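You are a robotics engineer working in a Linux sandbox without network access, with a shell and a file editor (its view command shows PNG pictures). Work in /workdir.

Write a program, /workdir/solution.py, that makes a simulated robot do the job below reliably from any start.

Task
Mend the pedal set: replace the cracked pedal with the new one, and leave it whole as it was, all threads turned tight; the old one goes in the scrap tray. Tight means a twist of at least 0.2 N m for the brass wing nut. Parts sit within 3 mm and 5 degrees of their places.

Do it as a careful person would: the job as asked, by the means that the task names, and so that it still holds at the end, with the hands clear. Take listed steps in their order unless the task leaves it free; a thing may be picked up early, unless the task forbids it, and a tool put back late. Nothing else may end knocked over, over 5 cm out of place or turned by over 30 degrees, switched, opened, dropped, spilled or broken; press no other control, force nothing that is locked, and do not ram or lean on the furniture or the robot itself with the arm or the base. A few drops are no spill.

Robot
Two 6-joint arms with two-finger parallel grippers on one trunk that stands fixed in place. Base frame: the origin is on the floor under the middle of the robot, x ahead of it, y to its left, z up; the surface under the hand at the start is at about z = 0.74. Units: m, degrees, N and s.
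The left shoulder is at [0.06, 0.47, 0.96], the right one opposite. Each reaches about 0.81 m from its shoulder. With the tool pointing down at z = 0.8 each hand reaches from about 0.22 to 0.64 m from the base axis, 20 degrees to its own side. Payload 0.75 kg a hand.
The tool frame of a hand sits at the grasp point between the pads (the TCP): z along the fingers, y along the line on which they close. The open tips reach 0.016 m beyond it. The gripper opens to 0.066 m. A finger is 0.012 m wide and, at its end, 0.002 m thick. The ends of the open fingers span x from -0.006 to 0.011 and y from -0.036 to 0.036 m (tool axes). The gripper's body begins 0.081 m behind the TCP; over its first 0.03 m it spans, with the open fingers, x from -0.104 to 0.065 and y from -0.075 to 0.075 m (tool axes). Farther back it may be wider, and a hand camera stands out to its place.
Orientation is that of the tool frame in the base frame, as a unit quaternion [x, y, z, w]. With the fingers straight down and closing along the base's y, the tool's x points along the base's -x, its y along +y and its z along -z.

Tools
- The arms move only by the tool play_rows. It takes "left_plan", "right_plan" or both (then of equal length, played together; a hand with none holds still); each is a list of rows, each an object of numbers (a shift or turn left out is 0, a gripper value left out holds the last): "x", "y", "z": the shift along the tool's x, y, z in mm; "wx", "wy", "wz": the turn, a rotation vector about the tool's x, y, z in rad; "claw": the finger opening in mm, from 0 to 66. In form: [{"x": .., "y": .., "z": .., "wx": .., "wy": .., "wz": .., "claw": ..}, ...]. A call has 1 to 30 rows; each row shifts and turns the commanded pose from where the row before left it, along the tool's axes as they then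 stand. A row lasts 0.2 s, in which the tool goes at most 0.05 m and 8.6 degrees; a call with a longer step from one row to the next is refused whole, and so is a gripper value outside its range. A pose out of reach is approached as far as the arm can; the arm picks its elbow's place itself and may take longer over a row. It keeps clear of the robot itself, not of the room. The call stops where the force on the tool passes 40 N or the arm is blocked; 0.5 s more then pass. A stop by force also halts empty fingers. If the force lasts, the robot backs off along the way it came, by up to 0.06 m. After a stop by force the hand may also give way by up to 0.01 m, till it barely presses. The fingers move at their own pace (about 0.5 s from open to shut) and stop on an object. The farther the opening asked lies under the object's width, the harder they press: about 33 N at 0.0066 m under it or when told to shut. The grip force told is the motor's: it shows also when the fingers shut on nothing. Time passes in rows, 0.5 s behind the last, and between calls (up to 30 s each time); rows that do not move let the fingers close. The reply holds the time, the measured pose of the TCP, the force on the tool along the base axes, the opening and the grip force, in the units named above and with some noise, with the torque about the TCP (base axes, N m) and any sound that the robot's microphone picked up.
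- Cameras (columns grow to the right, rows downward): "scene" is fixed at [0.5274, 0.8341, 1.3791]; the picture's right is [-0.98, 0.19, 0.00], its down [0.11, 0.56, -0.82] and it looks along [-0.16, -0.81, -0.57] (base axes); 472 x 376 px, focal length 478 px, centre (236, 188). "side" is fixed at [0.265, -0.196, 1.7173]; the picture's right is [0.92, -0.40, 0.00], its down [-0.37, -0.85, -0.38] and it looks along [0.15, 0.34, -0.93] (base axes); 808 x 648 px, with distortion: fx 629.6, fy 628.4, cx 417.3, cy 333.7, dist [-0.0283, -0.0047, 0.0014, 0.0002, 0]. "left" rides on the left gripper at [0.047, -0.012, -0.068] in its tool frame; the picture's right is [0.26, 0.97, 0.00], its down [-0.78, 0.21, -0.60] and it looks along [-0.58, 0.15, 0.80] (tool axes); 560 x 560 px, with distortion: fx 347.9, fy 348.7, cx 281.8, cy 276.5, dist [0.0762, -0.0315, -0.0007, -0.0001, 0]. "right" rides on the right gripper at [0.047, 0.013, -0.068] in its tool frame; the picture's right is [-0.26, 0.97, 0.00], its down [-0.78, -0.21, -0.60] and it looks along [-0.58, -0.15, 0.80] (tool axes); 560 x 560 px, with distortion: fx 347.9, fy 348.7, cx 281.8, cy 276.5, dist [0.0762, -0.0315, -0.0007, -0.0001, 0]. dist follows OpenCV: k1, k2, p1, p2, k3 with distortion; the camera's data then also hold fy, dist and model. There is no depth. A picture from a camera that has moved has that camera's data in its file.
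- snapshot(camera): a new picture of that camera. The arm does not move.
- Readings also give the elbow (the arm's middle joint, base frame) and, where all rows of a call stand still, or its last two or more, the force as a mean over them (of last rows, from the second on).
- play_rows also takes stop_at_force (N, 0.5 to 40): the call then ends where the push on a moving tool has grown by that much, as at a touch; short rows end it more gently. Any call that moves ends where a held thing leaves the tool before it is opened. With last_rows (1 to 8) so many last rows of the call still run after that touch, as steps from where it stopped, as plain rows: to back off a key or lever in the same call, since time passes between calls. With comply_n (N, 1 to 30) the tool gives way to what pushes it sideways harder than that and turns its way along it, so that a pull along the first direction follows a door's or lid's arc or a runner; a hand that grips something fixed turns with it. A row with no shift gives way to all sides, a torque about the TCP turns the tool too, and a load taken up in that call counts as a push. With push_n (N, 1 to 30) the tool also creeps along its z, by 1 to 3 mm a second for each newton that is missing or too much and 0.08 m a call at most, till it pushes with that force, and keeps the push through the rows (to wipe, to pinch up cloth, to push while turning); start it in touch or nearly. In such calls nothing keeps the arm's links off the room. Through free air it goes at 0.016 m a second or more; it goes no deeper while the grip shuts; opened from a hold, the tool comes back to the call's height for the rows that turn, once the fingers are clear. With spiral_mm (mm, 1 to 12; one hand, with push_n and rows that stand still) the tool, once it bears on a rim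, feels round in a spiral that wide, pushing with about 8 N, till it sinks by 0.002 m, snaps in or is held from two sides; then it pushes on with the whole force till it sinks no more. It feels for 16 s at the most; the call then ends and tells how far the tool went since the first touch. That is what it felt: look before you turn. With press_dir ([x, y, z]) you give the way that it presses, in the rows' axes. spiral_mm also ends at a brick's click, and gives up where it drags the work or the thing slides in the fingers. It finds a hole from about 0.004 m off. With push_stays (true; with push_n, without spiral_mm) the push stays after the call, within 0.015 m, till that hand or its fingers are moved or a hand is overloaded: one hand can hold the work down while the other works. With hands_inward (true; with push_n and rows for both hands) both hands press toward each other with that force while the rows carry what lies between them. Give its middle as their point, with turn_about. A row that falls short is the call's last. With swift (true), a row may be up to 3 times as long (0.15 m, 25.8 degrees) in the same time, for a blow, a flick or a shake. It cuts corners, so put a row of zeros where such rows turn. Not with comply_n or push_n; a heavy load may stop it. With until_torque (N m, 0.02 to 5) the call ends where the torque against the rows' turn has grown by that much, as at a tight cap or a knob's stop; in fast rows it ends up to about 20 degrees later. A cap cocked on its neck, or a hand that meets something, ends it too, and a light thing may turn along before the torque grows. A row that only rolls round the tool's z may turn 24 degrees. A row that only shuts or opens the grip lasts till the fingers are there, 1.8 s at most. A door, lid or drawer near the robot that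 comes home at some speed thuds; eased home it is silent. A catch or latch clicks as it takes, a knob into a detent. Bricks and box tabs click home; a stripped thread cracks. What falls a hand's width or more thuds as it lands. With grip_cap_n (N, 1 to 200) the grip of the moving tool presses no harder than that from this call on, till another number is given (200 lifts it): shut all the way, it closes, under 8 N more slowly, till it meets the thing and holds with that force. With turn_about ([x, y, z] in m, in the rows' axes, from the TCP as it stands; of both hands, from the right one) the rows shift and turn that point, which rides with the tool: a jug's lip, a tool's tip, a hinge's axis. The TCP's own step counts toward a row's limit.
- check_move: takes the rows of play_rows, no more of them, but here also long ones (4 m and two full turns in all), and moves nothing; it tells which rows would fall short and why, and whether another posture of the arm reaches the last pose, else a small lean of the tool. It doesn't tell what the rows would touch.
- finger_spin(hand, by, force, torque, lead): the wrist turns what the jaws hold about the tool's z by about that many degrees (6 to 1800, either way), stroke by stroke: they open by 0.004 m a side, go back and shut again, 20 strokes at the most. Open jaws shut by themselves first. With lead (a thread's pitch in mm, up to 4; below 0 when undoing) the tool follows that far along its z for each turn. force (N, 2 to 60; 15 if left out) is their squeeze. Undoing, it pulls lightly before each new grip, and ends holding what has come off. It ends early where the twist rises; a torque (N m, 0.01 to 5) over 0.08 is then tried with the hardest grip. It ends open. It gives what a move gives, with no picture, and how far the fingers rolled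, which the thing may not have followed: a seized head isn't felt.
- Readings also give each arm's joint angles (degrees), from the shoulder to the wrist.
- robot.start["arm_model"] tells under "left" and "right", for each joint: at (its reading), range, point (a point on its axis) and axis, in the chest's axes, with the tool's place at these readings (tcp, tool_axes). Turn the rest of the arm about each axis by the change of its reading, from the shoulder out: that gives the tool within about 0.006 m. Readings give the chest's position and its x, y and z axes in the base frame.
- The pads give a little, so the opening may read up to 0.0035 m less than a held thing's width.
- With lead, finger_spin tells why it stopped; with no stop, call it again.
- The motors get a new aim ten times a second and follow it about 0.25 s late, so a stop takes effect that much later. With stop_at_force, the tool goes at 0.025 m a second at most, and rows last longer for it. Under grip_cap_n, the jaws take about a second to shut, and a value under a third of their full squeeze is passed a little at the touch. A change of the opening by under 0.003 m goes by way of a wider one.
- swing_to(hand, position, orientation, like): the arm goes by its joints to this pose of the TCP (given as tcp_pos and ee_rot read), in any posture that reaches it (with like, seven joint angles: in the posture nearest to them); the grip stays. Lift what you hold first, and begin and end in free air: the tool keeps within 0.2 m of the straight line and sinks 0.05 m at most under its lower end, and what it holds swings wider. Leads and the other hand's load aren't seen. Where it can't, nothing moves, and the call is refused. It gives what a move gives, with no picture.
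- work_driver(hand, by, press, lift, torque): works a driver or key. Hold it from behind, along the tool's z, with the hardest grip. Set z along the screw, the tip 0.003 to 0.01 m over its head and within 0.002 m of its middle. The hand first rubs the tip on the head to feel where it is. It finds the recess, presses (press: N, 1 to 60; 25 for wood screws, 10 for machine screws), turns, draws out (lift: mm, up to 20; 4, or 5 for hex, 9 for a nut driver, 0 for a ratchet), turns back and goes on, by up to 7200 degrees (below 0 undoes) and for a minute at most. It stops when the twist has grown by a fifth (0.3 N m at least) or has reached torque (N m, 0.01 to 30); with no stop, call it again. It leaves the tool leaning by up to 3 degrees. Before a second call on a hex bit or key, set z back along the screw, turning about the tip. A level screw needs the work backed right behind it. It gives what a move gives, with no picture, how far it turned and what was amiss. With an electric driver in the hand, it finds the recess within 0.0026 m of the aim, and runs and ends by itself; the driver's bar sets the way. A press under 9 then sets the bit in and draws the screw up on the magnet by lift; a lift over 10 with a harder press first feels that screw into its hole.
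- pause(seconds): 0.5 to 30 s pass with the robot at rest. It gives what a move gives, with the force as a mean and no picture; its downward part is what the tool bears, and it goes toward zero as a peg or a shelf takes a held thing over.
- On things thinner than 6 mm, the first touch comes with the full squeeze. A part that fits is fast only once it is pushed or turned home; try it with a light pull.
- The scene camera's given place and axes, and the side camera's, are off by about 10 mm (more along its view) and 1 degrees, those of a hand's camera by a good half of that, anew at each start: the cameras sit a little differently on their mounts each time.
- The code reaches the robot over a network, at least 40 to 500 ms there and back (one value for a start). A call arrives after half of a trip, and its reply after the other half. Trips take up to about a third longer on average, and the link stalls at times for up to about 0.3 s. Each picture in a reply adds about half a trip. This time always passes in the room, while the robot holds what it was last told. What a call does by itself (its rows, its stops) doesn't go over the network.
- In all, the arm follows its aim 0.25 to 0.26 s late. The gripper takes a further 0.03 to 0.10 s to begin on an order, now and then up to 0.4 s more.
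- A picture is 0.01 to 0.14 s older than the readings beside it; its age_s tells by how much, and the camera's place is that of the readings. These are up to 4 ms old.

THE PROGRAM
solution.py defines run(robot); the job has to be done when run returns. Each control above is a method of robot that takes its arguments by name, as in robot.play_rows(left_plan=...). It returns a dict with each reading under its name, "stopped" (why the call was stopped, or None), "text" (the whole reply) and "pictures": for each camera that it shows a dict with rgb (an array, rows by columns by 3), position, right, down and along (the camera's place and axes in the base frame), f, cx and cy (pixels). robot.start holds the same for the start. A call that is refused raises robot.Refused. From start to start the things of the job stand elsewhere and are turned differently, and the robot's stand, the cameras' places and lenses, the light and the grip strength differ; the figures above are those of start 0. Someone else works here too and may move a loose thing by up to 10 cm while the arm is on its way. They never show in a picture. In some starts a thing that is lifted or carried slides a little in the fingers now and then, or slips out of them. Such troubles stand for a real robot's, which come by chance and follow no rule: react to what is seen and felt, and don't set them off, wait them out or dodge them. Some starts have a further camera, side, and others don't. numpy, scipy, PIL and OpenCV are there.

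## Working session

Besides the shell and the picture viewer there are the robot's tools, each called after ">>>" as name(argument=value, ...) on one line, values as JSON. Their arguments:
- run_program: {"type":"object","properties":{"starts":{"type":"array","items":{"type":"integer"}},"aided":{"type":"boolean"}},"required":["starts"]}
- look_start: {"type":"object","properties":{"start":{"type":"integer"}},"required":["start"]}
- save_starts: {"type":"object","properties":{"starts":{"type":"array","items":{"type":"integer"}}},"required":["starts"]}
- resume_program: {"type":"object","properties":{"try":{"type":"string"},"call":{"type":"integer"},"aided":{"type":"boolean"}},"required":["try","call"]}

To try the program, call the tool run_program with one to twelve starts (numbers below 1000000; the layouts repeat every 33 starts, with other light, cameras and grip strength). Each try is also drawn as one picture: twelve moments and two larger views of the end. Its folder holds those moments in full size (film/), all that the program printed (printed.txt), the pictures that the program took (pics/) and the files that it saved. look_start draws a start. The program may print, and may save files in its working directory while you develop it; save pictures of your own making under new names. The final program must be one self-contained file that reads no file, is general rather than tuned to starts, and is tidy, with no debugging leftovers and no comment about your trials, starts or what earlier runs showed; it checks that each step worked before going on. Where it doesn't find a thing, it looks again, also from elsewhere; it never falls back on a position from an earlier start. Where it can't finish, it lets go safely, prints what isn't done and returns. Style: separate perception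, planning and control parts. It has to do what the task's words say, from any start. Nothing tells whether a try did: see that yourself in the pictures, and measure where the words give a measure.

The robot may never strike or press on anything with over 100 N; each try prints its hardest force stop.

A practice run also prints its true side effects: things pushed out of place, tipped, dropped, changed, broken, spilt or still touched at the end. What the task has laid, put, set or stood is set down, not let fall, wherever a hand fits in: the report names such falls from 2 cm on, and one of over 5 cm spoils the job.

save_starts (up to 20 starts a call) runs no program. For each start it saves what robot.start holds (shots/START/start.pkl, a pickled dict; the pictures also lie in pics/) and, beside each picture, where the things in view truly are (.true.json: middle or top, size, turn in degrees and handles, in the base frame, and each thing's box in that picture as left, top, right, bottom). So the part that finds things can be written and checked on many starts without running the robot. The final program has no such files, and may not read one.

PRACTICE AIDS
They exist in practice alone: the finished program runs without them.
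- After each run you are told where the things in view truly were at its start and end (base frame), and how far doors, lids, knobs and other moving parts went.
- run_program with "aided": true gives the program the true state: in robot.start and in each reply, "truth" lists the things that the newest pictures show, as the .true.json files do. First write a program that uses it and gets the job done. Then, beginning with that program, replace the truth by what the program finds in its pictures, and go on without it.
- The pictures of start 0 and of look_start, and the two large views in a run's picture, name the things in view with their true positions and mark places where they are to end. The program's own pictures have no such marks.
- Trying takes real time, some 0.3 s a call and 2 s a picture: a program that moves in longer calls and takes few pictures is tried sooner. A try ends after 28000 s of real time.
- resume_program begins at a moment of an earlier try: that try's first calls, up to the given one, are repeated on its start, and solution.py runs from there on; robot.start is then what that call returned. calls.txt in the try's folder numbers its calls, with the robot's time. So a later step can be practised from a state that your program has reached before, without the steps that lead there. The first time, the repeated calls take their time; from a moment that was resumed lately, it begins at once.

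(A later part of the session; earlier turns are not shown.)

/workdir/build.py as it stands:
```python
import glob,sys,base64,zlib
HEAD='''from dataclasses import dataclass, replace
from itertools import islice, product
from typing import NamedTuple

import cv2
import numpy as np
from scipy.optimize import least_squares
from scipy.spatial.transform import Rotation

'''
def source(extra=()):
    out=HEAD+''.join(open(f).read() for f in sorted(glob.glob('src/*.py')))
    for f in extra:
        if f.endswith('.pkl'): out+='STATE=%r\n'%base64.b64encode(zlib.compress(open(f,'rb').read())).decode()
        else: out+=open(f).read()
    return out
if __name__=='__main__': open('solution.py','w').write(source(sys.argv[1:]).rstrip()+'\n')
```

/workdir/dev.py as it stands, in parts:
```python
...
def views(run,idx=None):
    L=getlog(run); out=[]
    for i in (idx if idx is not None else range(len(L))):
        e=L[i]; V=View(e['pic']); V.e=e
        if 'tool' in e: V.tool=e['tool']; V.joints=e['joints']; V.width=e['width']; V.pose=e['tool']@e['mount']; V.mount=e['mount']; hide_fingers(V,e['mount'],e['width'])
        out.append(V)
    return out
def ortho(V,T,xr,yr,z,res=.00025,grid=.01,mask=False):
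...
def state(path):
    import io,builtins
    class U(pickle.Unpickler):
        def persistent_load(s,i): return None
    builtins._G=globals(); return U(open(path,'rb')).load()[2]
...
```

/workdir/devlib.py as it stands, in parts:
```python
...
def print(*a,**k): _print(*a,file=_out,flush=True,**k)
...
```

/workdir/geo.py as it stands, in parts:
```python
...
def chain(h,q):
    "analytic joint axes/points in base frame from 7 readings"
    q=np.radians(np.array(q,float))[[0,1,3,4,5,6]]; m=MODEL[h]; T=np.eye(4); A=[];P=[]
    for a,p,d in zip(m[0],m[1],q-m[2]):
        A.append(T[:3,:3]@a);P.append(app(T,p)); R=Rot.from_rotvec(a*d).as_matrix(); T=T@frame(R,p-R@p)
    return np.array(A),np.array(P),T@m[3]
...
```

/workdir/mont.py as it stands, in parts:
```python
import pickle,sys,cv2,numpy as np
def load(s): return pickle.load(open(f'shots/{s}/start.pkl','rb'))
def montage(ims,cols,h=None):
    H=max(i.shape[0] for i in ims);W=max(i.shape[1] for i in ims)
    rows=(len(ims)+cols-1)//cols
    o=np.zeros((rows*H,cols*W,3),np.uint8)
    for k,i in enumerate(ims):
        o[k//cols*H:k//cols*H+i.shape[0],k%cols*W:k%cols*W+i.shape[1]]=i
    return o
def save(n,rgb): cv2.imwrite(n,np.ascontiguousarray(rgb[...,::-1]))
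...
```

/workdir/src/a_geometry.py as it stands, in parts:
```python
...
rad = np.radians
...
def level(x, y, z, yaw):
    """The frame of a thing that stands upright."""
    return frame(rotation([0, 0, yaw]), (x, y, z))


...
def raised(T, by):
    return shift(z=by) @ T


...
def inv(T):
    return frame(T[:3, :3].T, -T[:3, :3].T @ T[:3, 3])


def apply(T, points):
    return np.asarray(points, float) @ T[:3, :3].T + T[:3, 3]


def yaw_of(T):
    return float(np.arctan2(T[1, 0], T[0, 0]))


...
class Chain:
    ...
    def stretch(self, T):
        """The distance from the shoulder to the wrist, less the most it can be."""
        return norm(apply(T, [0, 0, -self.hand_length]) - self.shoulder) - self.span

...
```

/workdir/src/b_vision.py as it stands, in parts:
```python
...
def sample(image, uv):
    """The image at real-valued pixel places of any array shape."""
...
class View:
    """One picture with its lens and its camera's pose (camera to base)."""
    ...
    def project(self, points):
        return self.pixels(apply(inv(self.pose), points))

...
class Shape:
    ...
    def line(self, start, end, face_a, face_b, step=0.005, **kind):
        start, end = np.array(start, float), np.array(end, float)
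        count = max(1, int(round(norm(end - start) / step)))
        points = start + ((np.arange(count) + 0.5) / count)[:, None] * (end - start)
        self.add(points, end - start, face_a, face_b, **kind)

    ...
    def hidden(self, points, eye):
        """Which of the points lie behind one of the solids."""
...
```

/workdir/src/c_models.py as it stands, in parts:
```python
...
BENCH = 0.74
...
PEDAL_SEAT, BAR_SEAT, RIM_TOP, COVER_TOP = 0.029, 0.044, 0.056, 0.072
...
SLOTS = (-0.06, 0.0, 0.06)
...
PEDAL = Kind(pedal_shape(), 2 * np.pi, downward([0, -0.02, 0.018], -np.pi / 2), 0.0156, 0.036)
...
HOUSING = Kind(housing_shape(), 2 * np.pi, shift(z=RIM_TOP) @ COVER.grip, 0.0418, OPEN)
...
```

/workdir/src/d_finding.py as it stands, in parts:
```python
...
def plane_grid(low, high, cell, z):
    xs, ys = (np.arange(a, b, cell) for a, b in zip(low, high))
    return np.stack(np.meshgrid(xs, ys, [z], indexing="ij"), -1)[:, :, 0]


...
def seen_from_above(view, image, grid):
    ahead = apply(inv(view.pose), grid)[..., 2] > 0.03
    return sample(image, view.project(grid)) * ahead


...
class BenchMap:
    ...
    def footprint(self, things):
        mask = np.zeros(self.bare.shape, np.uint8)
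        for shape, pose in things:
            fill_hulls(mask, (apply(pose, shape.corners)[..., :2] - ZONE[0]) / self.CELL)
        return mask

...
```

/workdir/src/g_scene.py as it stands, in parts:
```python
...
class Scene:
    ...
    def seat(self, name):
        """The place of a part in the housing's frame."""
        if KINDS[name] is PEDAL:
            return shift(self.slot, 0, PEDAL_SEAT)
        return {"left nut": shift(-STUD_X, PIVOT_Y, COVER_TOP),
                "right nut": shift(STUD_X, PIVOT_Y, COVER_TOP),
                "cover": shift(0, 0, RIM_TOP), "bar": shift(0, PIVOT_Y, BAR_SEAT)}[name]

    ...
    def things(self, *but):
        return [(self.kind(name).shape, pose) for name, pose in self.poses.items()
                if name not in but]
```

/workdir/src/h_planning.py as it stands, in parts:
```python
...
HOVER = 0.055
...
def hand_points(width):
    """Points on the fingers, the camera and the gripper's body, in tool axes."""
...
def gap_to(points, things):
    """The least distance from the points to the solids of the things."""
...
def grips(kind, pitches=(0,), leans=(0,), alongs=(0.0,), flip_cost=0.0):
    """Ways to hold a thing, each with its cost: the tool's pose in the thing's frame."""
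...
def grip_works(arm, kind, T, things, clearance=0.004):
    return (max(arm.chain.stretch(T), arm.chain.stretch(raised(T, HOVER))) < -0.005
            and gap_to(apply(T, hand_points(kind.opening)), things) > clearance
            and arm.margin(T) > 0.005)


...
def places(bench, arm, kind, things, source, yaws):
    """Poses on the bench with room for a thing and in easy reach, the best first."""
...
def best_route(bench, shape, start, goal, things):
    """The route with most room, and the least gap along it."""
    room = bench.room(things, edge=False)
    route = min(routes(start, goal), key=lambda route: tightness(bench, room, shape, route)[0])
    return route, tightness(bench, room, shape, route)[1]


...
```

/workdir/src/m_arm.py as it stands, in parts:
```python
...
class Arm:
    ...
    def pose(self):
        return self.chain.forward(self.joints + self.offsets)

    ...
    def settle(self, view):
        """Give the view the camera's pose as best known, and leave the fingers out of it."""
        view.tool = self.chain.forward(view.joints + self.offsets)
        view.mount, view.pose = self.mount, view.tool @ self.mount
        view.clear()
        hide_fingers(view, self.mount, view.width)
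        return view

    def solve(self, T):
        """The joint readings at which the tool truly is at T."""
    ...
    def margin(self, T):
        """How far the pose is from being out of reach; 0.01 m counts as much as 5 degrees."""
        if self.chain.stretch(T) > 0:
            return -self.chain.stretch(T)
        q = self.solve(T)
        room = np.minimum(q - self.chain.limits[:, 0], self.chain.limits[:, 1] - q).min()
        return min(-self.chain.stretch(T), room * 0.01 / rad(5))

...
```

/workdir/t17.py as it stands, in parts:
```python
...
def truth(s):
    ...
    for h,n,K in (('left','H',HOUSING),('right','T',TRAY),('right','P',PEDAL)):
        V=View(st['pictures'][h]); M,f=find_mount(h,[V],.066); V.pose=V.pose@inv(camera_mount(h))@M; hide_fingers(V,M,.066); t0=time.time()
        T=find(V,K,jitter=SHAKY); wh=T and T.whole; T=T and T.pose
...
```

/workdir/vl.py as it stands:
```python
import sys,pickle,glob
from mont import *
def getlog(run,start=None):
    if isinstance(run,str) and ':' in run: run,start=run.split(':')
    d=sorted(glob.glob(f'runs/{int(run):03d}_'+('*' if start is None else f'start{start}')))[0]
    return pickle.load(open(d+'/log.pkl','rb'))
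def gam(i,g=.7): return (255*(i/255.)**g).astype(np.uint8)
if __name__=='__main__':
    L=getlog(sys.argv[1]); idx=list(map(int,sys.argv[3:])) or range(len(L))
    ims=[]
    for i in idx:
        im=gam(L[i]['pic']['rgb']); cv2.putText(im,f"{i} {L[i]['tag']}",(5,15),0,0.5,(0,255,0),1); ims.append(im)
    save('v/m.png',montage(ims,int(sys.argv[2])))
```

View /workdir/runs/028_start7/film.png

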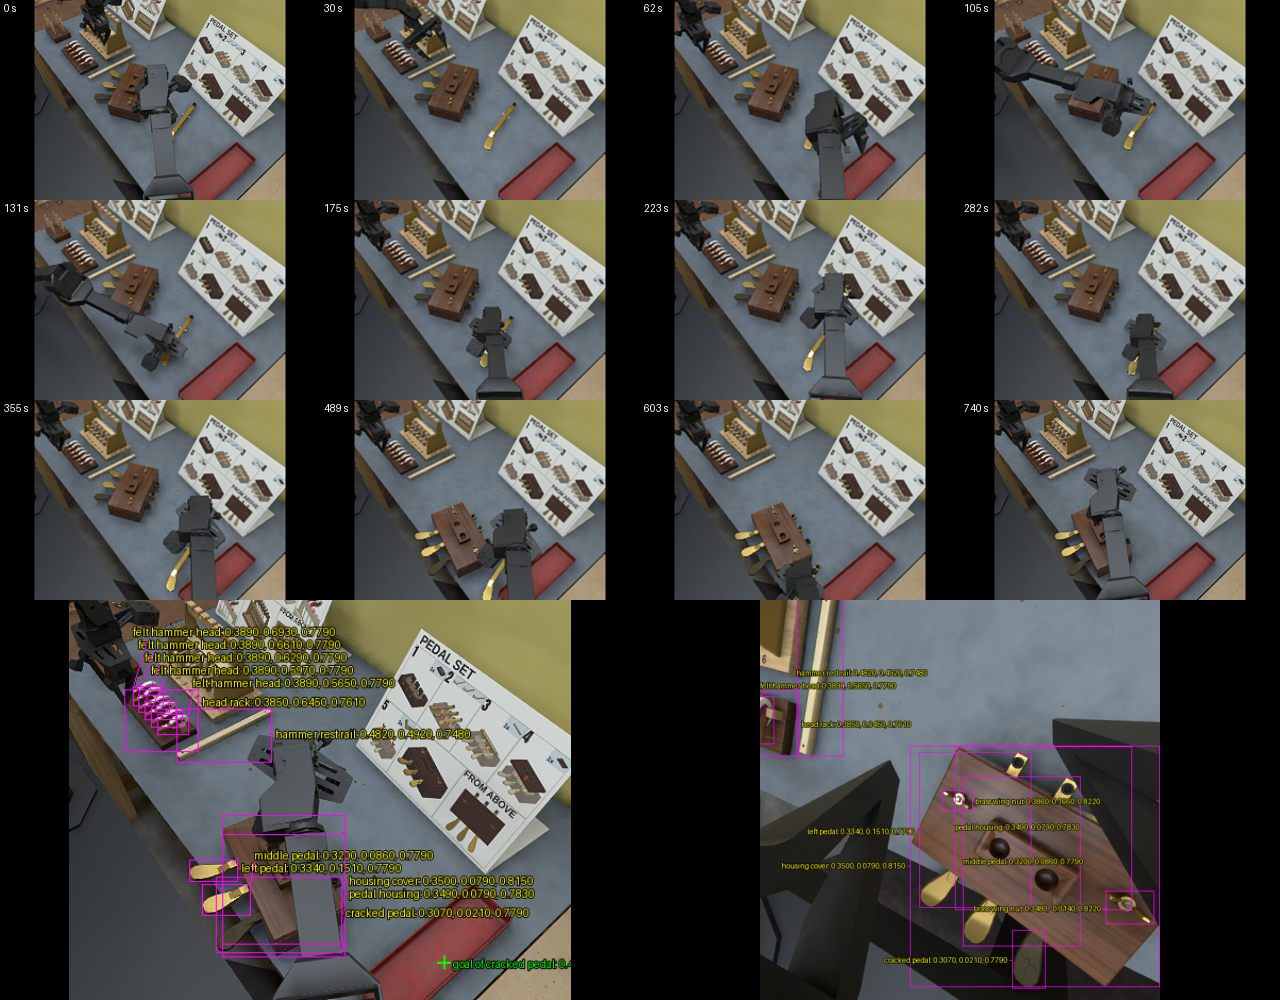

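```bash
cd /workdir && cat t17.py | head -20; cat t20.py; cat mont.py; ls shots/7 shots/7/pics; cat > t24.py <<'E'
from dev import *
import sys
ims=[]
for s in map(int,sys.argv[1:]):
    st=pickle.load(open(f'shots/{s}/start.pkl','rb'))
    V=View(st['pictures']['scene'])
    im=ortho(V,level(0,0,.74,-np.pi/2),(-.6,.5),(.1,.75),0,res=.0025,grid=0)
    for x in (.2,.25,.3,.35,.4):
        r=int((.75-x)/.0025); cv2.line(im,(0,r),(25,r),(255,0,0),1); cv2.line(im,(415,r),(440,r),(255,0,0),1);cv2.line(im,(200,r),(215,r),(255,0,0),1)
    cv2.putText(im,str(s),(5,15),0,.5,(0,255,0),1); ims.append(im)
save('v/m.png',montage(ims,3))
E
python3 t24.py 0 7 10 8 22 31 3 24 18
```

```text
from dev import *
import time
def truth(s):
    th={}
    for f in glob.glob(f'shots/{s}/pics/*.true.json'):
        for t in json.load(open(f))['things']: th[t['name']]=t
    o={}
    t=th.get('housing cover'); o['H']=level(*t['centre'][:2],.74,rad(t['yaw']))
    t=th['new pedal']; o['P']=level(*t['centre'][:2],.74,rad(t['yaw']))@shift(-.0065,.03)
    t=th['brass scrap']; o['T']=level(*t['top'][:2],.74,rad(t['yaw']+90))
    return o
import dev; 
if __name__=='__main__':
  for s in range(33):
    st=load(s); tr=truth(s); out=[]
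    for h,n,K in (('left','H',HOUSING),('right','T',TRAY),('right','P',PEDAL)):
        V=View(st['pictures'][h]); M,f=find_mount(h,[V],.066); V.pose=V.pose@inv(camera_mount(h))@M; hide_fingers(V,M,.066); t0=time.time()
        T=find(V,K,jitter=SHAKY); wh=T and T.whole; T=T and T.pose
        out.append(n+(' none' if T is None else ' %s %.0f'%(np.round((T[:2,3]-tr[n][:2,3])*1e3),np.degrees(wrap(yaw_of(T)-yaw_of(tr[n]),K.period)))+' w%.2f'%wh))
    print(s,' | '.join(out),'%.1fs'%(time.time()-t0))
from t17 import *
st=load(0); c=chain_of(st,'right'); print(np.degrees(c.limits).T,c.roll_sense,c.points[0],c.axes[0])
for s in range(33):
    tr=truth(s); nuts={}
    for f in glob.glob(f'shots/{s}/pics/*.true.json'):
        for t in json.load(open(f))['things']:
            if 'wing' in t['name']: nuts[round(t['centre'][1],2)]=t['yaw']
    P=tr['P']@shift(.0065,-.03)
    print(s,'H',tr['H'][:2,3],'%.0f'%np.degrees(yaw_of(tr['H'])),'P',P[:2,3],'%.0f'%np.degrees(yaw_of(P)),'T',tr['T'][:2,3],'%.0f'%np.degrees(yaw_of(tr['T'])),[round(np.degrees(wrap(rad(y)-yaw_of(tr['H']),np.pi))) for y in nuts.values()])
import pickle,sys,cv2,numpy as np
def load(s): return pickle.load(open(f'shots/{s}/start.pkl','rb'))
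def montage(ims,cols,h=None):
    H=max(i.shape[0] for i in ims);W=max(i.shape[1] for i in ims)
    rows=(len(ims)+cols-1)//cols
    o=np.zeros((rows*H,cols*W,3),np.uint8)
    for k,i in enumerate(ims):
        o[k//cols*H:k//cols*H+i.shape[0],k%cols*W:k%cols*W+i.shape[1]]=i
    return o
def save(n,rgb): cv2.imwrite(n,np.ascontiguousarray(rgb[...,::-1]))
if __name__=='__main__':
    cam=sys.argv[1]; ss=list(map(int,sys.argv[3:]))
    save('v/m.png',montage([load(s)['pictures'][cam]['rgb'] for s in ss],int(sys.argv[2])))
shots/7:
pics
start.pkl

shots/7/pics:
000_left.json
000_left.png
000_left.true.json
000_right.json
000_right.png
000_right.true.json
000_scene.json
000_scene.png
000_scene.true.json
000_side.json
000_side.png
000_side.true.json
```

View /workdir/v/m.png

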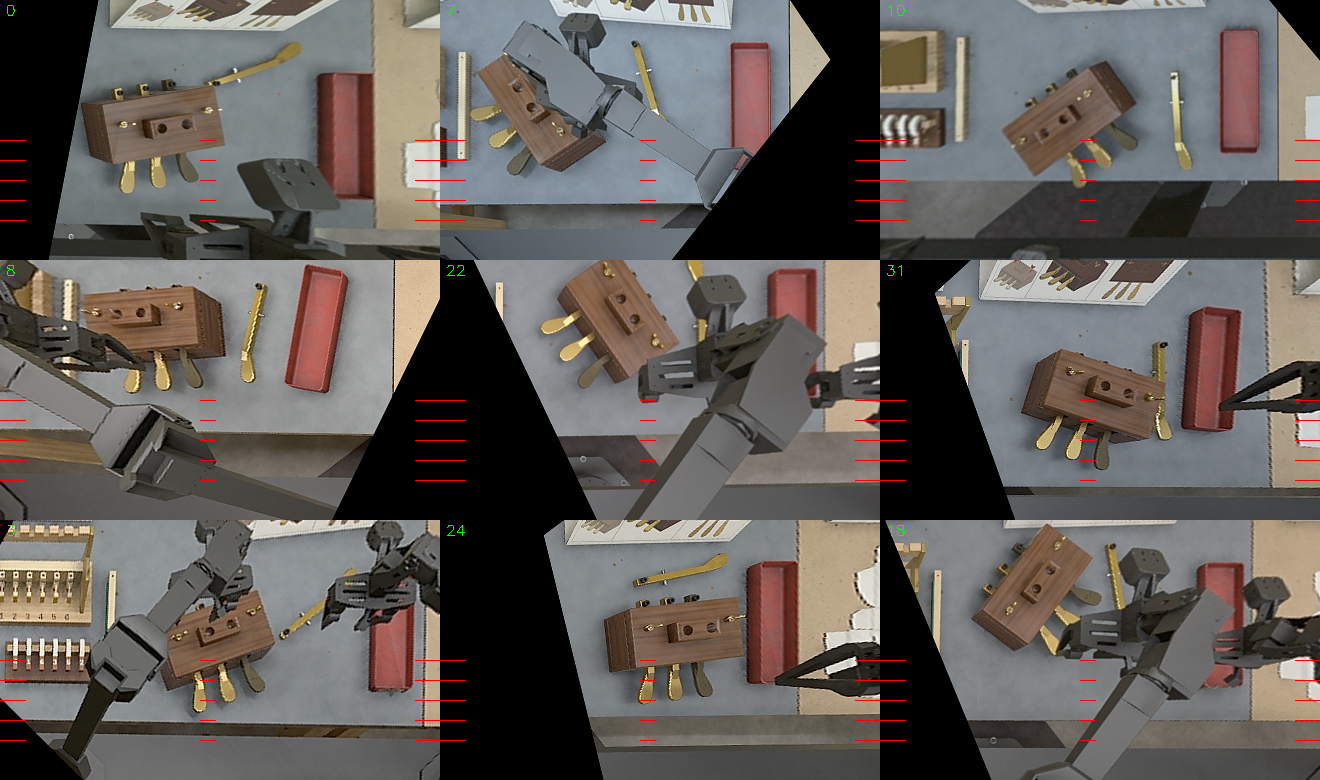

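```bash
cd /workdir && cat > t25.py <<'E'
from dev import *
import sys
ims=[]
for run in sys.argv[1:]:
    J=state(glob.glob('runs/%03d_start%s/state_1.pkl'%(int(run.split(':')[0]),run.split(':')[1]))[0])
    L=getlog(run); idx=[i for i,e in enumerate(L) if e['tag']=='survey']
    Vs=views(run,idx); k=0
    for V in Vs:
        A=J.hands.arms[V.e['cam']]; A.settle(V)
        g=plane_grid((.1,-.5),(.45,.5),.004,BENCH)
        ok=seen_from_above(V,V.free,g)
        im=(gam(seen_from_above(V,V.image.transpose(2,0,1)[0],g)[...,None].repeat(3,2)))
        im=gam(sample(V.image,V.project(g))*(ok>.9)[...,None])[::-1,::-1].copy()
        if ok[20:55].mean()>.12 and k<10: ims.append(im); k+=1
    ims+=[0*ims[0]]*(-len(ims)%5)
save('v/m.png',montage(ims,5))
E
python3 t25.py 27:24 28:8 28:10 28:7 28:2 27:0
```

```text
(no output)
```

View /workdir/v/m.png

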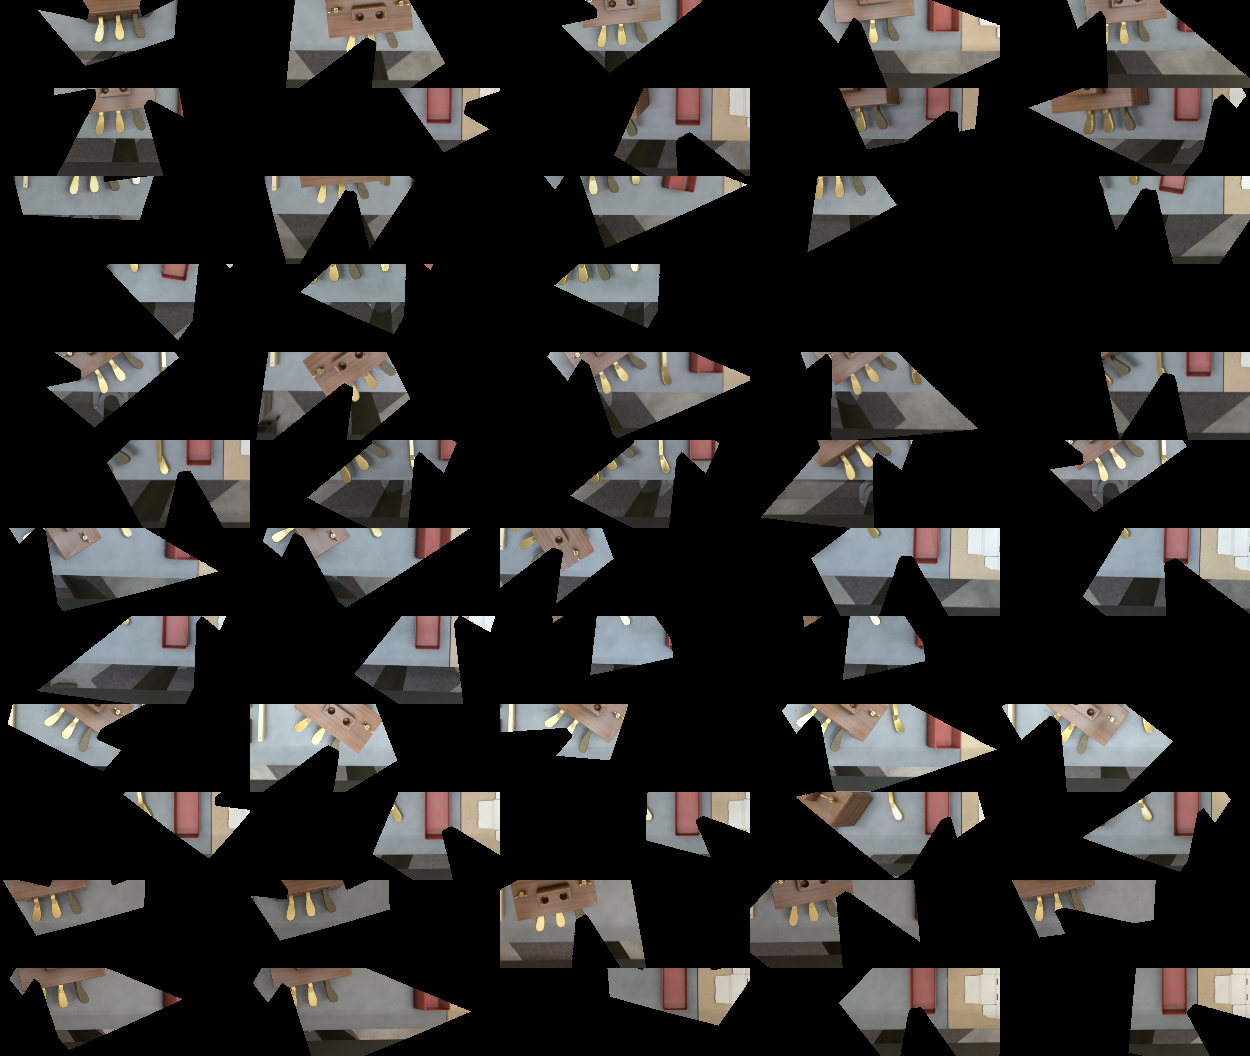

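```bash
cd /workdir && cat dry.py; cat > t26.py <<'E'
from dev import *
import sys
ims=[]
for run in sys.argv[1:]:
    J=state(glob.glob('runs/%03d_start%s/state_1.pkl'%(int(run.split(':')[0]),run.split(':')[1]))[0]); S=J.scene; B=S.bench
    route,_=best_route(B,HOUSING.shape,S.poses['housing'],J.work,S.things('housing','new pedal'))
    im=np.zeros(B.bare.shape+(3,),np.uint8); im[B.bare]=120
    im[B.footprint([(HOUSING.shape,T) for T in route])>0]=(0,0,160)
    im[B.footprint([(HOUSING.shape,J.work)])>0]=(0,100,200)
    im[B.footprint(S.things())>0]=(200,150,0)
    im=cv2.resize(im[::-1,::-1],None,fx=2,fy=2,interpolation=0); cv2.putText(im,run,(5,15),0,.5,(0,255,0),1); ims.append(im)
save('v/m.png',montage(ims,3))
E
python3 t26.py 28:7 28:8 28:10 28:2 28:9 28:11 28:3 28:5 27:24
```

```text
import sys,time
from t17 import *
import dev
class Fake:
    def __init__(s,st): s.start=st
LOG=[]; import os; STOP=int(os.environ.get('STOP',99))
def follow(self,way,lead=1.0,**o):
    for q in way:
        lim=self.chain.limits
        if (q<lim[:,0]).any() or (q>lim[:,1]).any(): LOG.append('LIMIT %s'%np.degrees(q).round())
        if abs(q-self.joints).max()>rad(30): LOG.append('JUMP %s %s'%(np.degrees(self.joints).round(),np.degrees(q).round()))
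        self.joints=q
Arm.follow=follow
def claw(s,w): s.load=None; s.width=max(w,getattr(s,'exp',0))
Arm.claw=claw
Arm.roll=lambda s,a,**o:s.follow([s.joints+np.eye(6)[5]*a*s.chain.roll_sense*k/8 for k in range(1,9)])
Arm.relax=lambda s:None
def play(s,rows,**o):
    s.n=getattr(s,'n',0)+1; s.stopped=None; s.torque=np.array([0,0,.1 if o else .9]); s.roll(sum(r.get('wz',0) for r in rows))
    if o and s.n>2: s.stopped='t'
Arm.play=play
def look(self,arm,T=None):
    if T is not None: arm.travel(T)
Hands.look=look
def still(self,arm,name): arm.exp=KINDS[name].width; return True
Hands.still_there=still
dev.aim=lambda h,a:None
Hands.agree=lambda s,n,b:s.seek(s.use('left'),n)
def setup(s,edit=None):
    st=load(s); tr=truth(s); J=Job(Fake(st)); P=dict(housing=tr['H'],tray=tr['T']); P['new pedal']=tr['P']
    if edit: edit(P)
    g=J.scene.bench.grid; ty=round((tr['T'][1,3]+.002)/.05)*.05-.002 if s not in(8,31) else -.302; tx=tr['T'][0,3]
    card=max(.63,max(apply(P[n],KINDS[n].shape.corners)[...,0].max() for n in ('housing','new pedal'))+.02)
    J.scene.bench.bare=(g[...,1]>ty-.095)&(g[...,1]<ty+.74)&~((abs(g[...,1]-ty-.696)<.014)&(abs(g[...,0]-tx)<.13))&(g[...,0]<card)
    def seek(self,arm,name):
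        T=self.scene.poses.setdefault(name,P.get(name)); n=len(list(islice(overviews(arm,apply(T,KINDS[name].shape.corners).reshape(-1,3),.29),2)))
        if n<2: LOG.append('FEW VIEWS %s %d'%(name,n))
        return T
    def calibrate(self,arm,name):
        V=calibration_views(arm,apply(self.seek(arm,name),[0,0,.04])); 
        if len(V)<6: LOG.append('CAL %d'%len(V))
        for T in V: arm.travel(T)
    Hands.seek=seek; Hands.calibrate=calibrate; dev.right_way_round=lambda v,h:h; dev.tarnished_slot=lambda v,h:.06
    return J
def picture(J,ims):
    b=J.scene.bench; im=np.dstack([b.bare*120+60]*3).astype(np.uint8)
    im[b.footprint([(HOUSING.shape,J.home)])>0]=(150,150,220); im[b.footprint([(PEDAL.shape,J.p0)])>0]=(150,220,220)
    for (n,T),c in zip(J.scene.poses.items(),[(130,70,30),(200,30,30),(255,220,0),(255,0,255),(0,0,255),(170,100,50),(255,255,200),(0,90,0)]): im[b.footprint([(KINDS[n].shape,T)])>0]=c
    im=cv2.resize(np.ascontiguousarray(im[::-1,::-1]),None,fx=1.25,fy=1.25,interpolation=cv2.INTER_NEAREST); ims.append(np.pad(im,((2,2),(2,2),(0,0))))
if __name__=='__main__':
    ims=[]; S=list(map(int,sys.argv[1:])) or range(33); dev.DEBUG=len(S)==1
    for s in S:
        LOG.clear(); t0=time.time(); J=setup(s); J.p0=truth(s)['P']
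        sl=Hands.slide; Hands.slide=lambda self,arm,name,g,r,sl=sl:(LOG.append('slide %s %s'%(arm.hand,name)),sl(self,arm,name,g,r))
        try:
            for k,(w,f,*a) in enumerate(J.steps()):
                J.attempt(f,*a)
                if k==7: picture(J,ims)
                if k==STOP: break
        except Stuck as e: LOG.append('STUCK %s'%e)
        Hands.slide=sl
        print(s,'%.0fs'%(time.time()-t0),[l for l in LOG if l!='slide left housing'][:5],flush=True); len(ims)<S.index(s)+1 and picture(J,ims); cv2.putText(ims[-1],str(s),(3,14),0,.5,(255,0,0),2)
    save(os.environ.get('OUT','v/m.png'),montage(ims,5))
```

View /workdir/v/m.png

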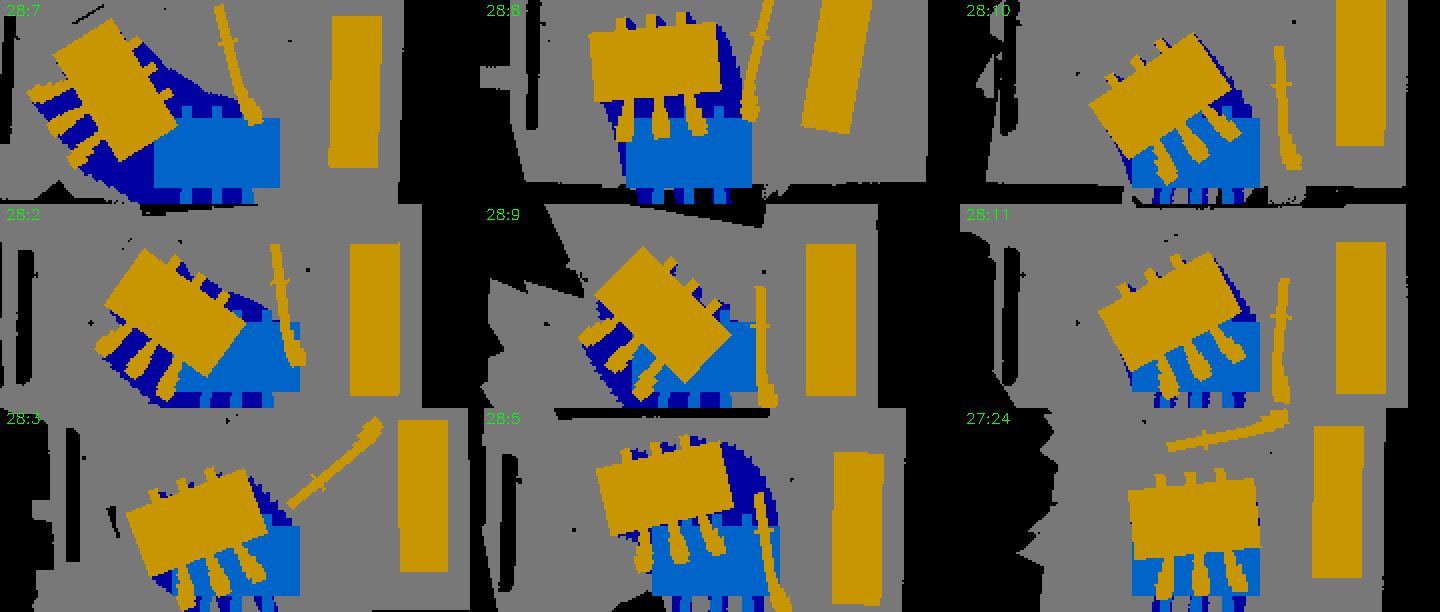

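```bash
cd /workdir && cat > t27.py <<'E'
from dev import *
J=state('runs/028_start7/state_1.pkl'); S=J.scene; B=S.bench; arm=J.hands.arms['right']; name='new pedal'
route,_=best_route(B,HOUSING.shape,S.poses['housing'],J.work,S.things('housing','new pedal'))
S.poses[name]=level(.423,-.079,BENCH,rad(-74.6))
swept=[(HOUSING.shape,T) for T in route]; later=S.things(name)+swept; pose=S.poses[name]
print(J.work[:2,3], S.slot, np.degrees(arm.joints))
ch=[c for c in grips(PEDAL,range(-30,31,10)) if grip_works(arm,PEDAL,pose@c[1],S.things(name))]; print(len(ch))
for goal in islice(places(B,arm,PEDAL,later,pose,rad([-90,90,-80,100,-100,80])),5):
    print(goal[:2,3],np.degrees(yaw_of(goal)))
    for c,g in grips(PEDAL):
        for T,th in ((goal@g,later),(J.work@S.seat(name)@g,[])):
            print('   ',arm.chain.stretch(raised(T,HOVER)),gap_to(apply(T,hand_points(PEDAL.opening)),th),arm.margin(T),np.degrees(arm.solve(T)))
E
python3 t27.py
```

```text
[0.355 0.064] 0.0 [ -0.118 -21.346 123.256  -3.116  76.415  -4.173]
12
[ 0.431 -0.116] -90.0
    -0.10459081158497918 0.006300681076502985 0.04992697988452543 [  48.016   45.037   80.157   -2.942   52.89  -138.787]
    0.000232017986190991 inf 0.0012892332495791604 [  65.521   69.355   25.278   -2.945   83.461 -121.3  ]
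    -0.10459081158497918 0.006300681076502985 0.04984755386742201 [47.992 45.076 80.076 -2.867 52.998 41.146]
    0.000232017986190991 inf 0.0010310727592691906 [65.495 69.484 25.019 -2.865 83.636 58.668]
[ 0.431 -0.1  ] -90.0
    -0.09316698873626195 0.0 0.04607417318265253 [  49.281   46.963   76.238   -2.942   54.883 -137.523]
    0.000232017986190991 inf 0.0012892332495791604 [  65.521   69.355   25.278   -2.945   83.461 -121.3  ]
    -0.09316698873626195 0.0 0.04599203088001494 [49.258 47.004 76.155 -2.867 54.991 42.413]
    0.000232017986190991 inf 0.0010310727592691906 [65.495 69.484 25.019 -2.865 83.636 58.668]
[ 0.431 -0.116] -100.0
    -0.10192056662339943 0.006000000000000075 0.049037582249267284 [  48.273   45.481   79.252   -2.949   53.356 -128.527]
    0.000232017986190991 inf 0.0012892332495791604 [  65.521   69.355   25.278   -2.945   83.461 -121.3  ]
    -0.10192056662339943 0.004929067355756527 0.048970457815305866 [48.245 45.515 79.184 -2.86  53.446 51.395]
    0.000232017986190991 inf 0.0010310727592691906 [65.495 69.484 25.019 -2.865 83.636 58.668]
[ 0.423 -0.1  ] -80.0
    -0.10093111266606669 0.0 0.04871896363623622 [  49.643   45.641   78.928   -2.936   53.511 -147.164]
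    0.000232017986190991 inf 0.0012892332495791604 [  65.521   69.355   25.278   -2.945   83.461 -121.3  ]
    -0.10093111266606669 0.0 0.04862938591789677 [49.625 45.685 78.837 -2.873 53.632 32.782]
    0.000232017986190991 inf 0.0010310727592691906 [65.495 69.484 25.019 -2.865 83.636 58.668]
[ 0.367 -0.116] 90.0
    -0.12109224639685962 0.0063006810765029765 0.05509956219037895 [50.018 42.45  85.425 -2.864 50.274 43.169]
    0.000232017986190991 inf 0.0012892332495791604 [  65.521   69.355   25.278   -2.945   83.461 -121.3  ]
    -0.12109224639685962 0.0063006810765029765 0.05517160654935354 [  50.043   42.414   85.498   -2.945   50.173 -136.756]
    0.000232017986190991 inf 0.0010310727592691906 [65.495 69.484 25.019 -2.865 83.636 58.668]
```

```bash
cd /workdir && cat > t28.py <<'E'
from t17 import *
for s in range(33):
    H=truth(s)['H']; o=[]
    for f in glob.glob(f'shots/{s}/pics/*.true.json'):
        for t in json.load(open(f))['things']:
            if t['name']=='cracked pedal': o.append(apply(inv(H),t['centre'])[0].round(3))
    print(o[0],end=' ')
print()
ims=[]
for d in sorted(glob.glob('runs/02[78]_*')):
    run=d[5:8]+':'+d.split('start')[1]
    J=state(d+'/state_1.pkl'); L=getlog(run); idx=[i for i,e in enumerate(L) if e['tag']=='survey' and e['cam']=='left'][1:7]
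    Vs=[J.hands.arms['left'].settle(v) for v in views(run,idx)]; H=J.scene.poses['housing']; print(run,J.scene.slot)
    for slot in SLOTS:
        pad=np.array([[slot+np.sign(slot)*.012,y,PEDAL_SEAT+.0064] for y in(-.12,-.135)]); o=[]
        for v in Vs:
            uv=v.project(apply(H,pad)); eye=apply(inv(H),v.pose[:3,3])
            if sample(v.free,uv).min()>.9 and not HOUSING.shape.hidden(pad,eye).any(): o.append(sample(v.image,uv).mean(0).astype(int).tolist())
        print('  ',slot,o)
E
python3 t28.py | cut -c1-150
```

```text
0.066 0.066 0.066 0.066 0.067 0.067 0.066 0.066 0.066 0.067 0.066 0.065 0.067 0.066 0.066 0.066 0.066 0.066 0.067 0.066 0.066 0.067 0.066 0.066 0.066 
027:0 0.06
   -0.06 [[190, 154, 81], [246, 214, 133], [175, 137, 70], [217, 177, 96]]
   0.0 [[196, 162, 90], [243, 205, 122], [176, 137, 70], [157, 122, 62], [204, 163, 86]]
   0.06 [[57, 48, 35], [70, 59, 43], [60, 51, 38], [73, 61, 44], [66, 56, 42]]
027:1 0.06
   -0.06 [[187, 154, 87], [254, 252, 176], [254, 254, 191], [237, 236, 185]]
   0.0 [[180, 148, 82], [231, 193, 112], [254, 254, 205], [251, 251, 212]]
   0.06 [[101, 93, 78], [95, 85, 69], [77, 71, 60]]
027:24 0.06
   -0.06 [[247, 222, 135], [214, 184, 104], [158, 132, 69]]
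   0.0 [[206, 175, 97], [213, 184, 104], [235, 214, 130], [205, 175, 96], [174, 146, 77]]
   0.06 [[85, 77, 59], [76, 70, 54], [77, 71, 55], [75, 68, 52], [70, 65, 49], [74, 68, 53]]
028:10 0.06
   -0.06 [[215, 182, 106], [204, 172, 98], [201, 170, 97], [211, 181, 106], [187, 158, 90]]
   0.0 [[165, 137, 74], [236, 206, 123], [229, 201, 122], [217, 200, 128], [222, 197, 121], [188, 159, 91]]
   0.06 [[88, 80, 64], [82, 75, 60], [65, 60, 48], [74, 68, 54], [70, 64, 50]]
028:11 0.06
   -0.06 [[189, 151, 76], [254, 238, 139], [254, 223, 130]]
   0.0 [[239, 195, 104], [254, 254, 178], [254, 244, 173], [254, 227, 134], [254, 239, 146]]
   0.06 [[99, 88, 65], [92, 82, 62], [76, 67, 49], [85, 75, 55], [89, 78, 58]]
028:2 0.06
   -0.06 [[244, 211, 118], [254, 254, 198], [254, 254, 177], [254, 254, 254]]
   0.0 [[254, 254, 198], [252, 229, 131]]
   0.06 [[107, 104, 87], [112, 109, 92], [99, 95, 77], [116, 111, 89]]
028:3 0.06
   -0.06 [[161, 129, 65], [190, 154, 81], [217, 178, 94], [207, 170, 89], [251, 219, 127], [155, 124, 62]]
   0.0 [[186, 151, 78], [225, 194, 110], [245, 210, 119], [232, 196, 108]]
   0.06 [[83, 75, 59], [95, 85, 65], [82, 74, 58]]
028:5 0.06
   -0.06 [[254, 254, 185], [254, 247, 151], [249, 231, 140]]
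   0.0 [[195, 165, 89], [254, 254, 211], [254, 254, 171], [254, 254, 223], [254, 239, 146], [254, 254, 188]]
   0.06 [[93, 87, 69], [95, 89, 73], [81, 76, 61], [90, 84, 67]]
028:7 0.0
   -0.06 [[237, 228, 153], [239, 222, 141], [250, 238, 158], [151, 132, 73]]
   0.0 [[244, 250, 211], [184, 162, 95], [220, 195, 118], [141, 121, 68]]
   0.06 []
028:8 0.06
   -0.06 [[231, 217, 141], [230, 205, 126], [217, 193, 115], [228, 228, 183]]
   0.0 [[234, 230, 161], [222, 218, 155], [225, 212, 138], [226, 222, 161]]
   0.06 [[85, 79, 64], [72, 67, 51], [77, 72, 58], [78, 72, 57], [70, 66, 51]]
028:9 0.06
   -0.06 [[229, 193, 111], [198, 163, 90], [234, 205, 123], [245, 222, 140], [236, 226, 159], [192, 158, 86]]
   0.0 [[225, 188, 107], [227, 189, 107], [237, 214, 136], [251, 239, 164], [238, 209, 126], [183, 151, 82]]
   0.06 [[83, 75, 59], [81, 74, 61], [77, 70, 57]]
```

```bash
cd /workdir && awk '/^== restore/{p=1} p' runs/028_start2/trace.txt | awk '/creep/{c++; if(c%3) next} {print}' | cut -c1-150 | head -70
```

```text
== restore call 909 t 1805 cpu 49
 seek housing True (array([351.79,  22.89]), '-87.9', '0.90')
 route gap 0.10066359 12
  track share 0.92 n 105 [-1.37 -0.63 -3.16] [0.32 0.33 1.44]
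  reach housing [-0.71 -0.32  0.26 -1.96 -6.12 -7.06]
  width 0.0418
   slide [11.71  9.94  0.32 -5.05 19.45  7.94] [  7.1 -18.6  -5.5] [-1.3  -0.07  0.06 -1.01  0.6  -0.46]
   slide [ 5.32  6.22  0.51 -5.21 -1.32 15.3 ] [  4.3 -17.3  -3.6] [-2.15 -0.04 -0.07 -1.15  0.47 -0.4 ]
   slide [ 0.17  0.53  0.89 -3.4  -1.14  3.27] [  4.4 -16.1  -5.6] [-2.18 -0.18 -0.   -1.18  0.33 -0.28]
   slide [-2.13 -0.65  0.98 -4.28 -4.44 -4.15] [  5.6 -14.6  -3.7] [-2.05 -0.45  0.3  -1.15 -0.01 -0.4 ]
   slide [-1.46  0.97  0.9  -2.79  3.41 -6.24] [  2.7 -11.5  -7.5] [-1.88 -0.41  0.09 -1.32  0.07 -0.42]
     creep [ -2.14   1.17   1.16  -3.4   -4.29 -17.4 ] [-3.7 -3.9 -9.7]
     creep [-3.19  1.53  0.82 -8.4  -0.43  4.7 ] [-15.7   7.5  -9.4]
     creep [-3.55  0.92  0.65 -6.34 -8.14 -4.09] [-6.3  6.  -8.5]
     creep [-3.41 -0.38  0.36 -1.09 -1.17 -4.17] [ 4.4 -1.4 -6.2]
     creep [-3.38 -0.39  0.22  2.61 -3.65 -8.46] [ 1.5  3.3 -9.8]
     creep [-2.52 -0.52 -0.14  0.72 -0.3  -1.46] [-6.9 14.1 -6. ]
     creep [-1.71 -0.47 -0.06  3.46 -1.07 -1.33] [-1.6  9.8 -8.8]
  dragged 0.91 69 [ 3.95 -0.08 -0.26 -3.56 -0.86 76.06]
  slid housing [ 3.77  0.88  0.26  0.   -0.   75.69] [-0.8 10.1 -7.5] 0.0429
     creep [  7.47  -0.91  -0.17  -2.27  11.41 -21.42] [  3.5   0.  -10.2]
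     creep [ 8.08 -0.89 -0.33  1.7   6.64  5.66] [ 7.3 -5.7 -9.2]
     creep [ 8.02 -0.83 -0.35  4.21  5.58 14.73] [ 10.5 -10.3  -9.7]
     creep [ 7.91 -0.23 -0.48  4.08  1.21 17.55] [-5.3  0.1 -9.6]
     creep [ 7.34  0.22 -0.56 -0.48  1.29 19.22] [-4.9 -3.9 -4.7]
     creep [ 7.13  0.13 -0.45 -2.29  0.45 19.17] [ 0.1 -9.7 -1.5]
     creep [ 6.69 -0.01 -0.3  -2.95  6.64 10.05] [ -0.6 -12.7  -4.1]
     creep [ -9.75   0.15  -0.36  -0.13  -0.97 -21.  ] [  4.7 -12.   -2.9]
     creep [ -9.81   0.34  -0.6    3.35  -3.71 -18.11] [-5.2 -0.3 -6. ]
     creep [ -9.85   0.23  -0.63   3.23  -8.07 -16.25] [-5.1  0.7 -2.7]
  dragged 0.91 68 [ 0.53 -0.18 -0.69 -2.22 -8.68  8.73]
  slid housing [-10.06   0.54   0.69  -0.     0.    25.06] [-8.5  4.9 -3.6] 0.043
     creep [-10.14   0.34  -0.69  -2.08  -1.   -22.41] [-7.7  7.1 -2.1]
     creep [-10.05   0.39  -0.62  -2.27  -5.4  -16.05] [3.5 0.3 0.6]
     creep [-9.8   0.31 -0.76 -0.63 -9.   -8.76] [4.4 2.3 1.7]
     creep [ -9.51   0.32  -0.78   0.24 -10.75  -8.69] [4.4 6.7 2.5]
     creep [ -9.29   0.27  -0.88   0.23 -10.78  -6.01] [-0.8 13.   3.2]
     creep [-8.5   0.13 -1.08  1.25 -8.17 -6.07] [ 4.5 12.3  4.3]
     creep [16.32 -2.22 -0.71 10.16 13.41 31.08] [1.3 5.7 1.1]
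     creep [16.46 -2.21 -0.71 10.25 13.53 23.94] [-2.1  4.6  0.2]
     creep [16.47 -2.24 -0.72  7.49 10.13 23.93] [ 5.7 -6.4  0.4]
     creep [16.46 -2.09 -0.62  7.49 10.14 23.95] [  6.3 -10.7  -0.3]
  dragged 0.92 71 [ -1.63  -0.45  -0.5   -6.66  10.41 -31.59]
  slid housing [ 15.84   0.69   0.52  -0.    -0.   -55.67] [  7.1 -10.7  -1.1] 0.0424
     creep [15.48 -1.64 -0.51  1.92  1.61 46.78] [  9.8 -15.2  -2.7]
     creep [14.98 -1.23 -0.48  2.19  6.07 31.51] [ 10.  -17.5  -1.5]
     creep [12.92 -0.08 -0.4   2.28  6.12 18.22] [  7.  -18.4  -2.2]
     creep [ 2.99  1.26 -0.41 -4.47  0.57  4.85] [-11.5  -3.9  -0.7]
     creep [ 2.72  0.96 -0.27 -6.22  4.07  1.98] [-6.9 -8.6  7.1]
     creep [-10.73  -2.34  -0.16  13.62 -10.86 -15.07] [-6.8 -5.9  1.9]
     creep [-10.84  -2.27  -0.32  10.06  -8.22 -15.28] [-6.3 -1.1  0.6]
     creep [-11.    -2.15  -0.32  10.05  -8.23 -15.27] [-0.2 -2.8  1.2]
     creep [-11.05  -1.85  -0.5    9.13  -6.48 -13.57] [ 5.8 -5.1  0.2]
     creep [-11.24  -1.46  -0.7    7.32  -7.33 -13.59] [4.9 0.1 0.6]
  dragged 0.89 68 [  1.32  -0.74  -0.69  -7.59  -6.88 -44.91]
  slid housing [-10.4    2.     0.7    0.    -0.   -31.23] [ 8.5 -1.9  0.6] 0.0416
     creep [-10.2   -1.28  -0.61  -4.05  -3.67  22.34] [ 7.6 -0.5 -0.8]
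     creep [-9.54 -0.65 -0.67 -2.73 -9.54  0.26] [14.3 -0.8  0.5]
     creep [ -8.92   0.38  -0.69  -4.37 -10.31  -5.9 ] [15.4  0.3 -0.2]
     creep [ -7.85   0.5   -0.8    0.2   -5.8  -13.07] [6.6 9.1 2.9]
     creep [ -6.67   0.63  -0.67  -3.37  -3.16 -11.5 ] [ 2.4 14.7  4.4]
     creep [16.41  1.13 -0.8   2.96  9.44 20.51] [2.2 9.9 5.4]
     creep [18.07  1.04 -0.6   2.12 11.27 22.19] [-2.   9.   6.2]
     creep [18.08  0.91 -0.48  1.2  12.95 23.05] [-3.8  6.4  5.9]
     creep [18.14  0.87 -0.34 -0.63 16.41 22.89] [ 2.7 -1.3  5. ]
     creep [18.07  0.92 -0.26  0.29 14.68 22.99] [ 7.2 -8.3  3.6]
  dragged 0.92 71 [ -2.03   0.23  -0.16  -0.28  14.22 -15.77]
  slid housing [ 17.35  -0.92   0.19   0.    -0.   -39.05] [ 4.9 -7.1  3.4] 0.0421
 seek housing True (array([431.04, 133.97]), '-127.8', '0.88')
 housing off [ 17.6   -0.85   0.     0.     0.   -36.4 ]
```

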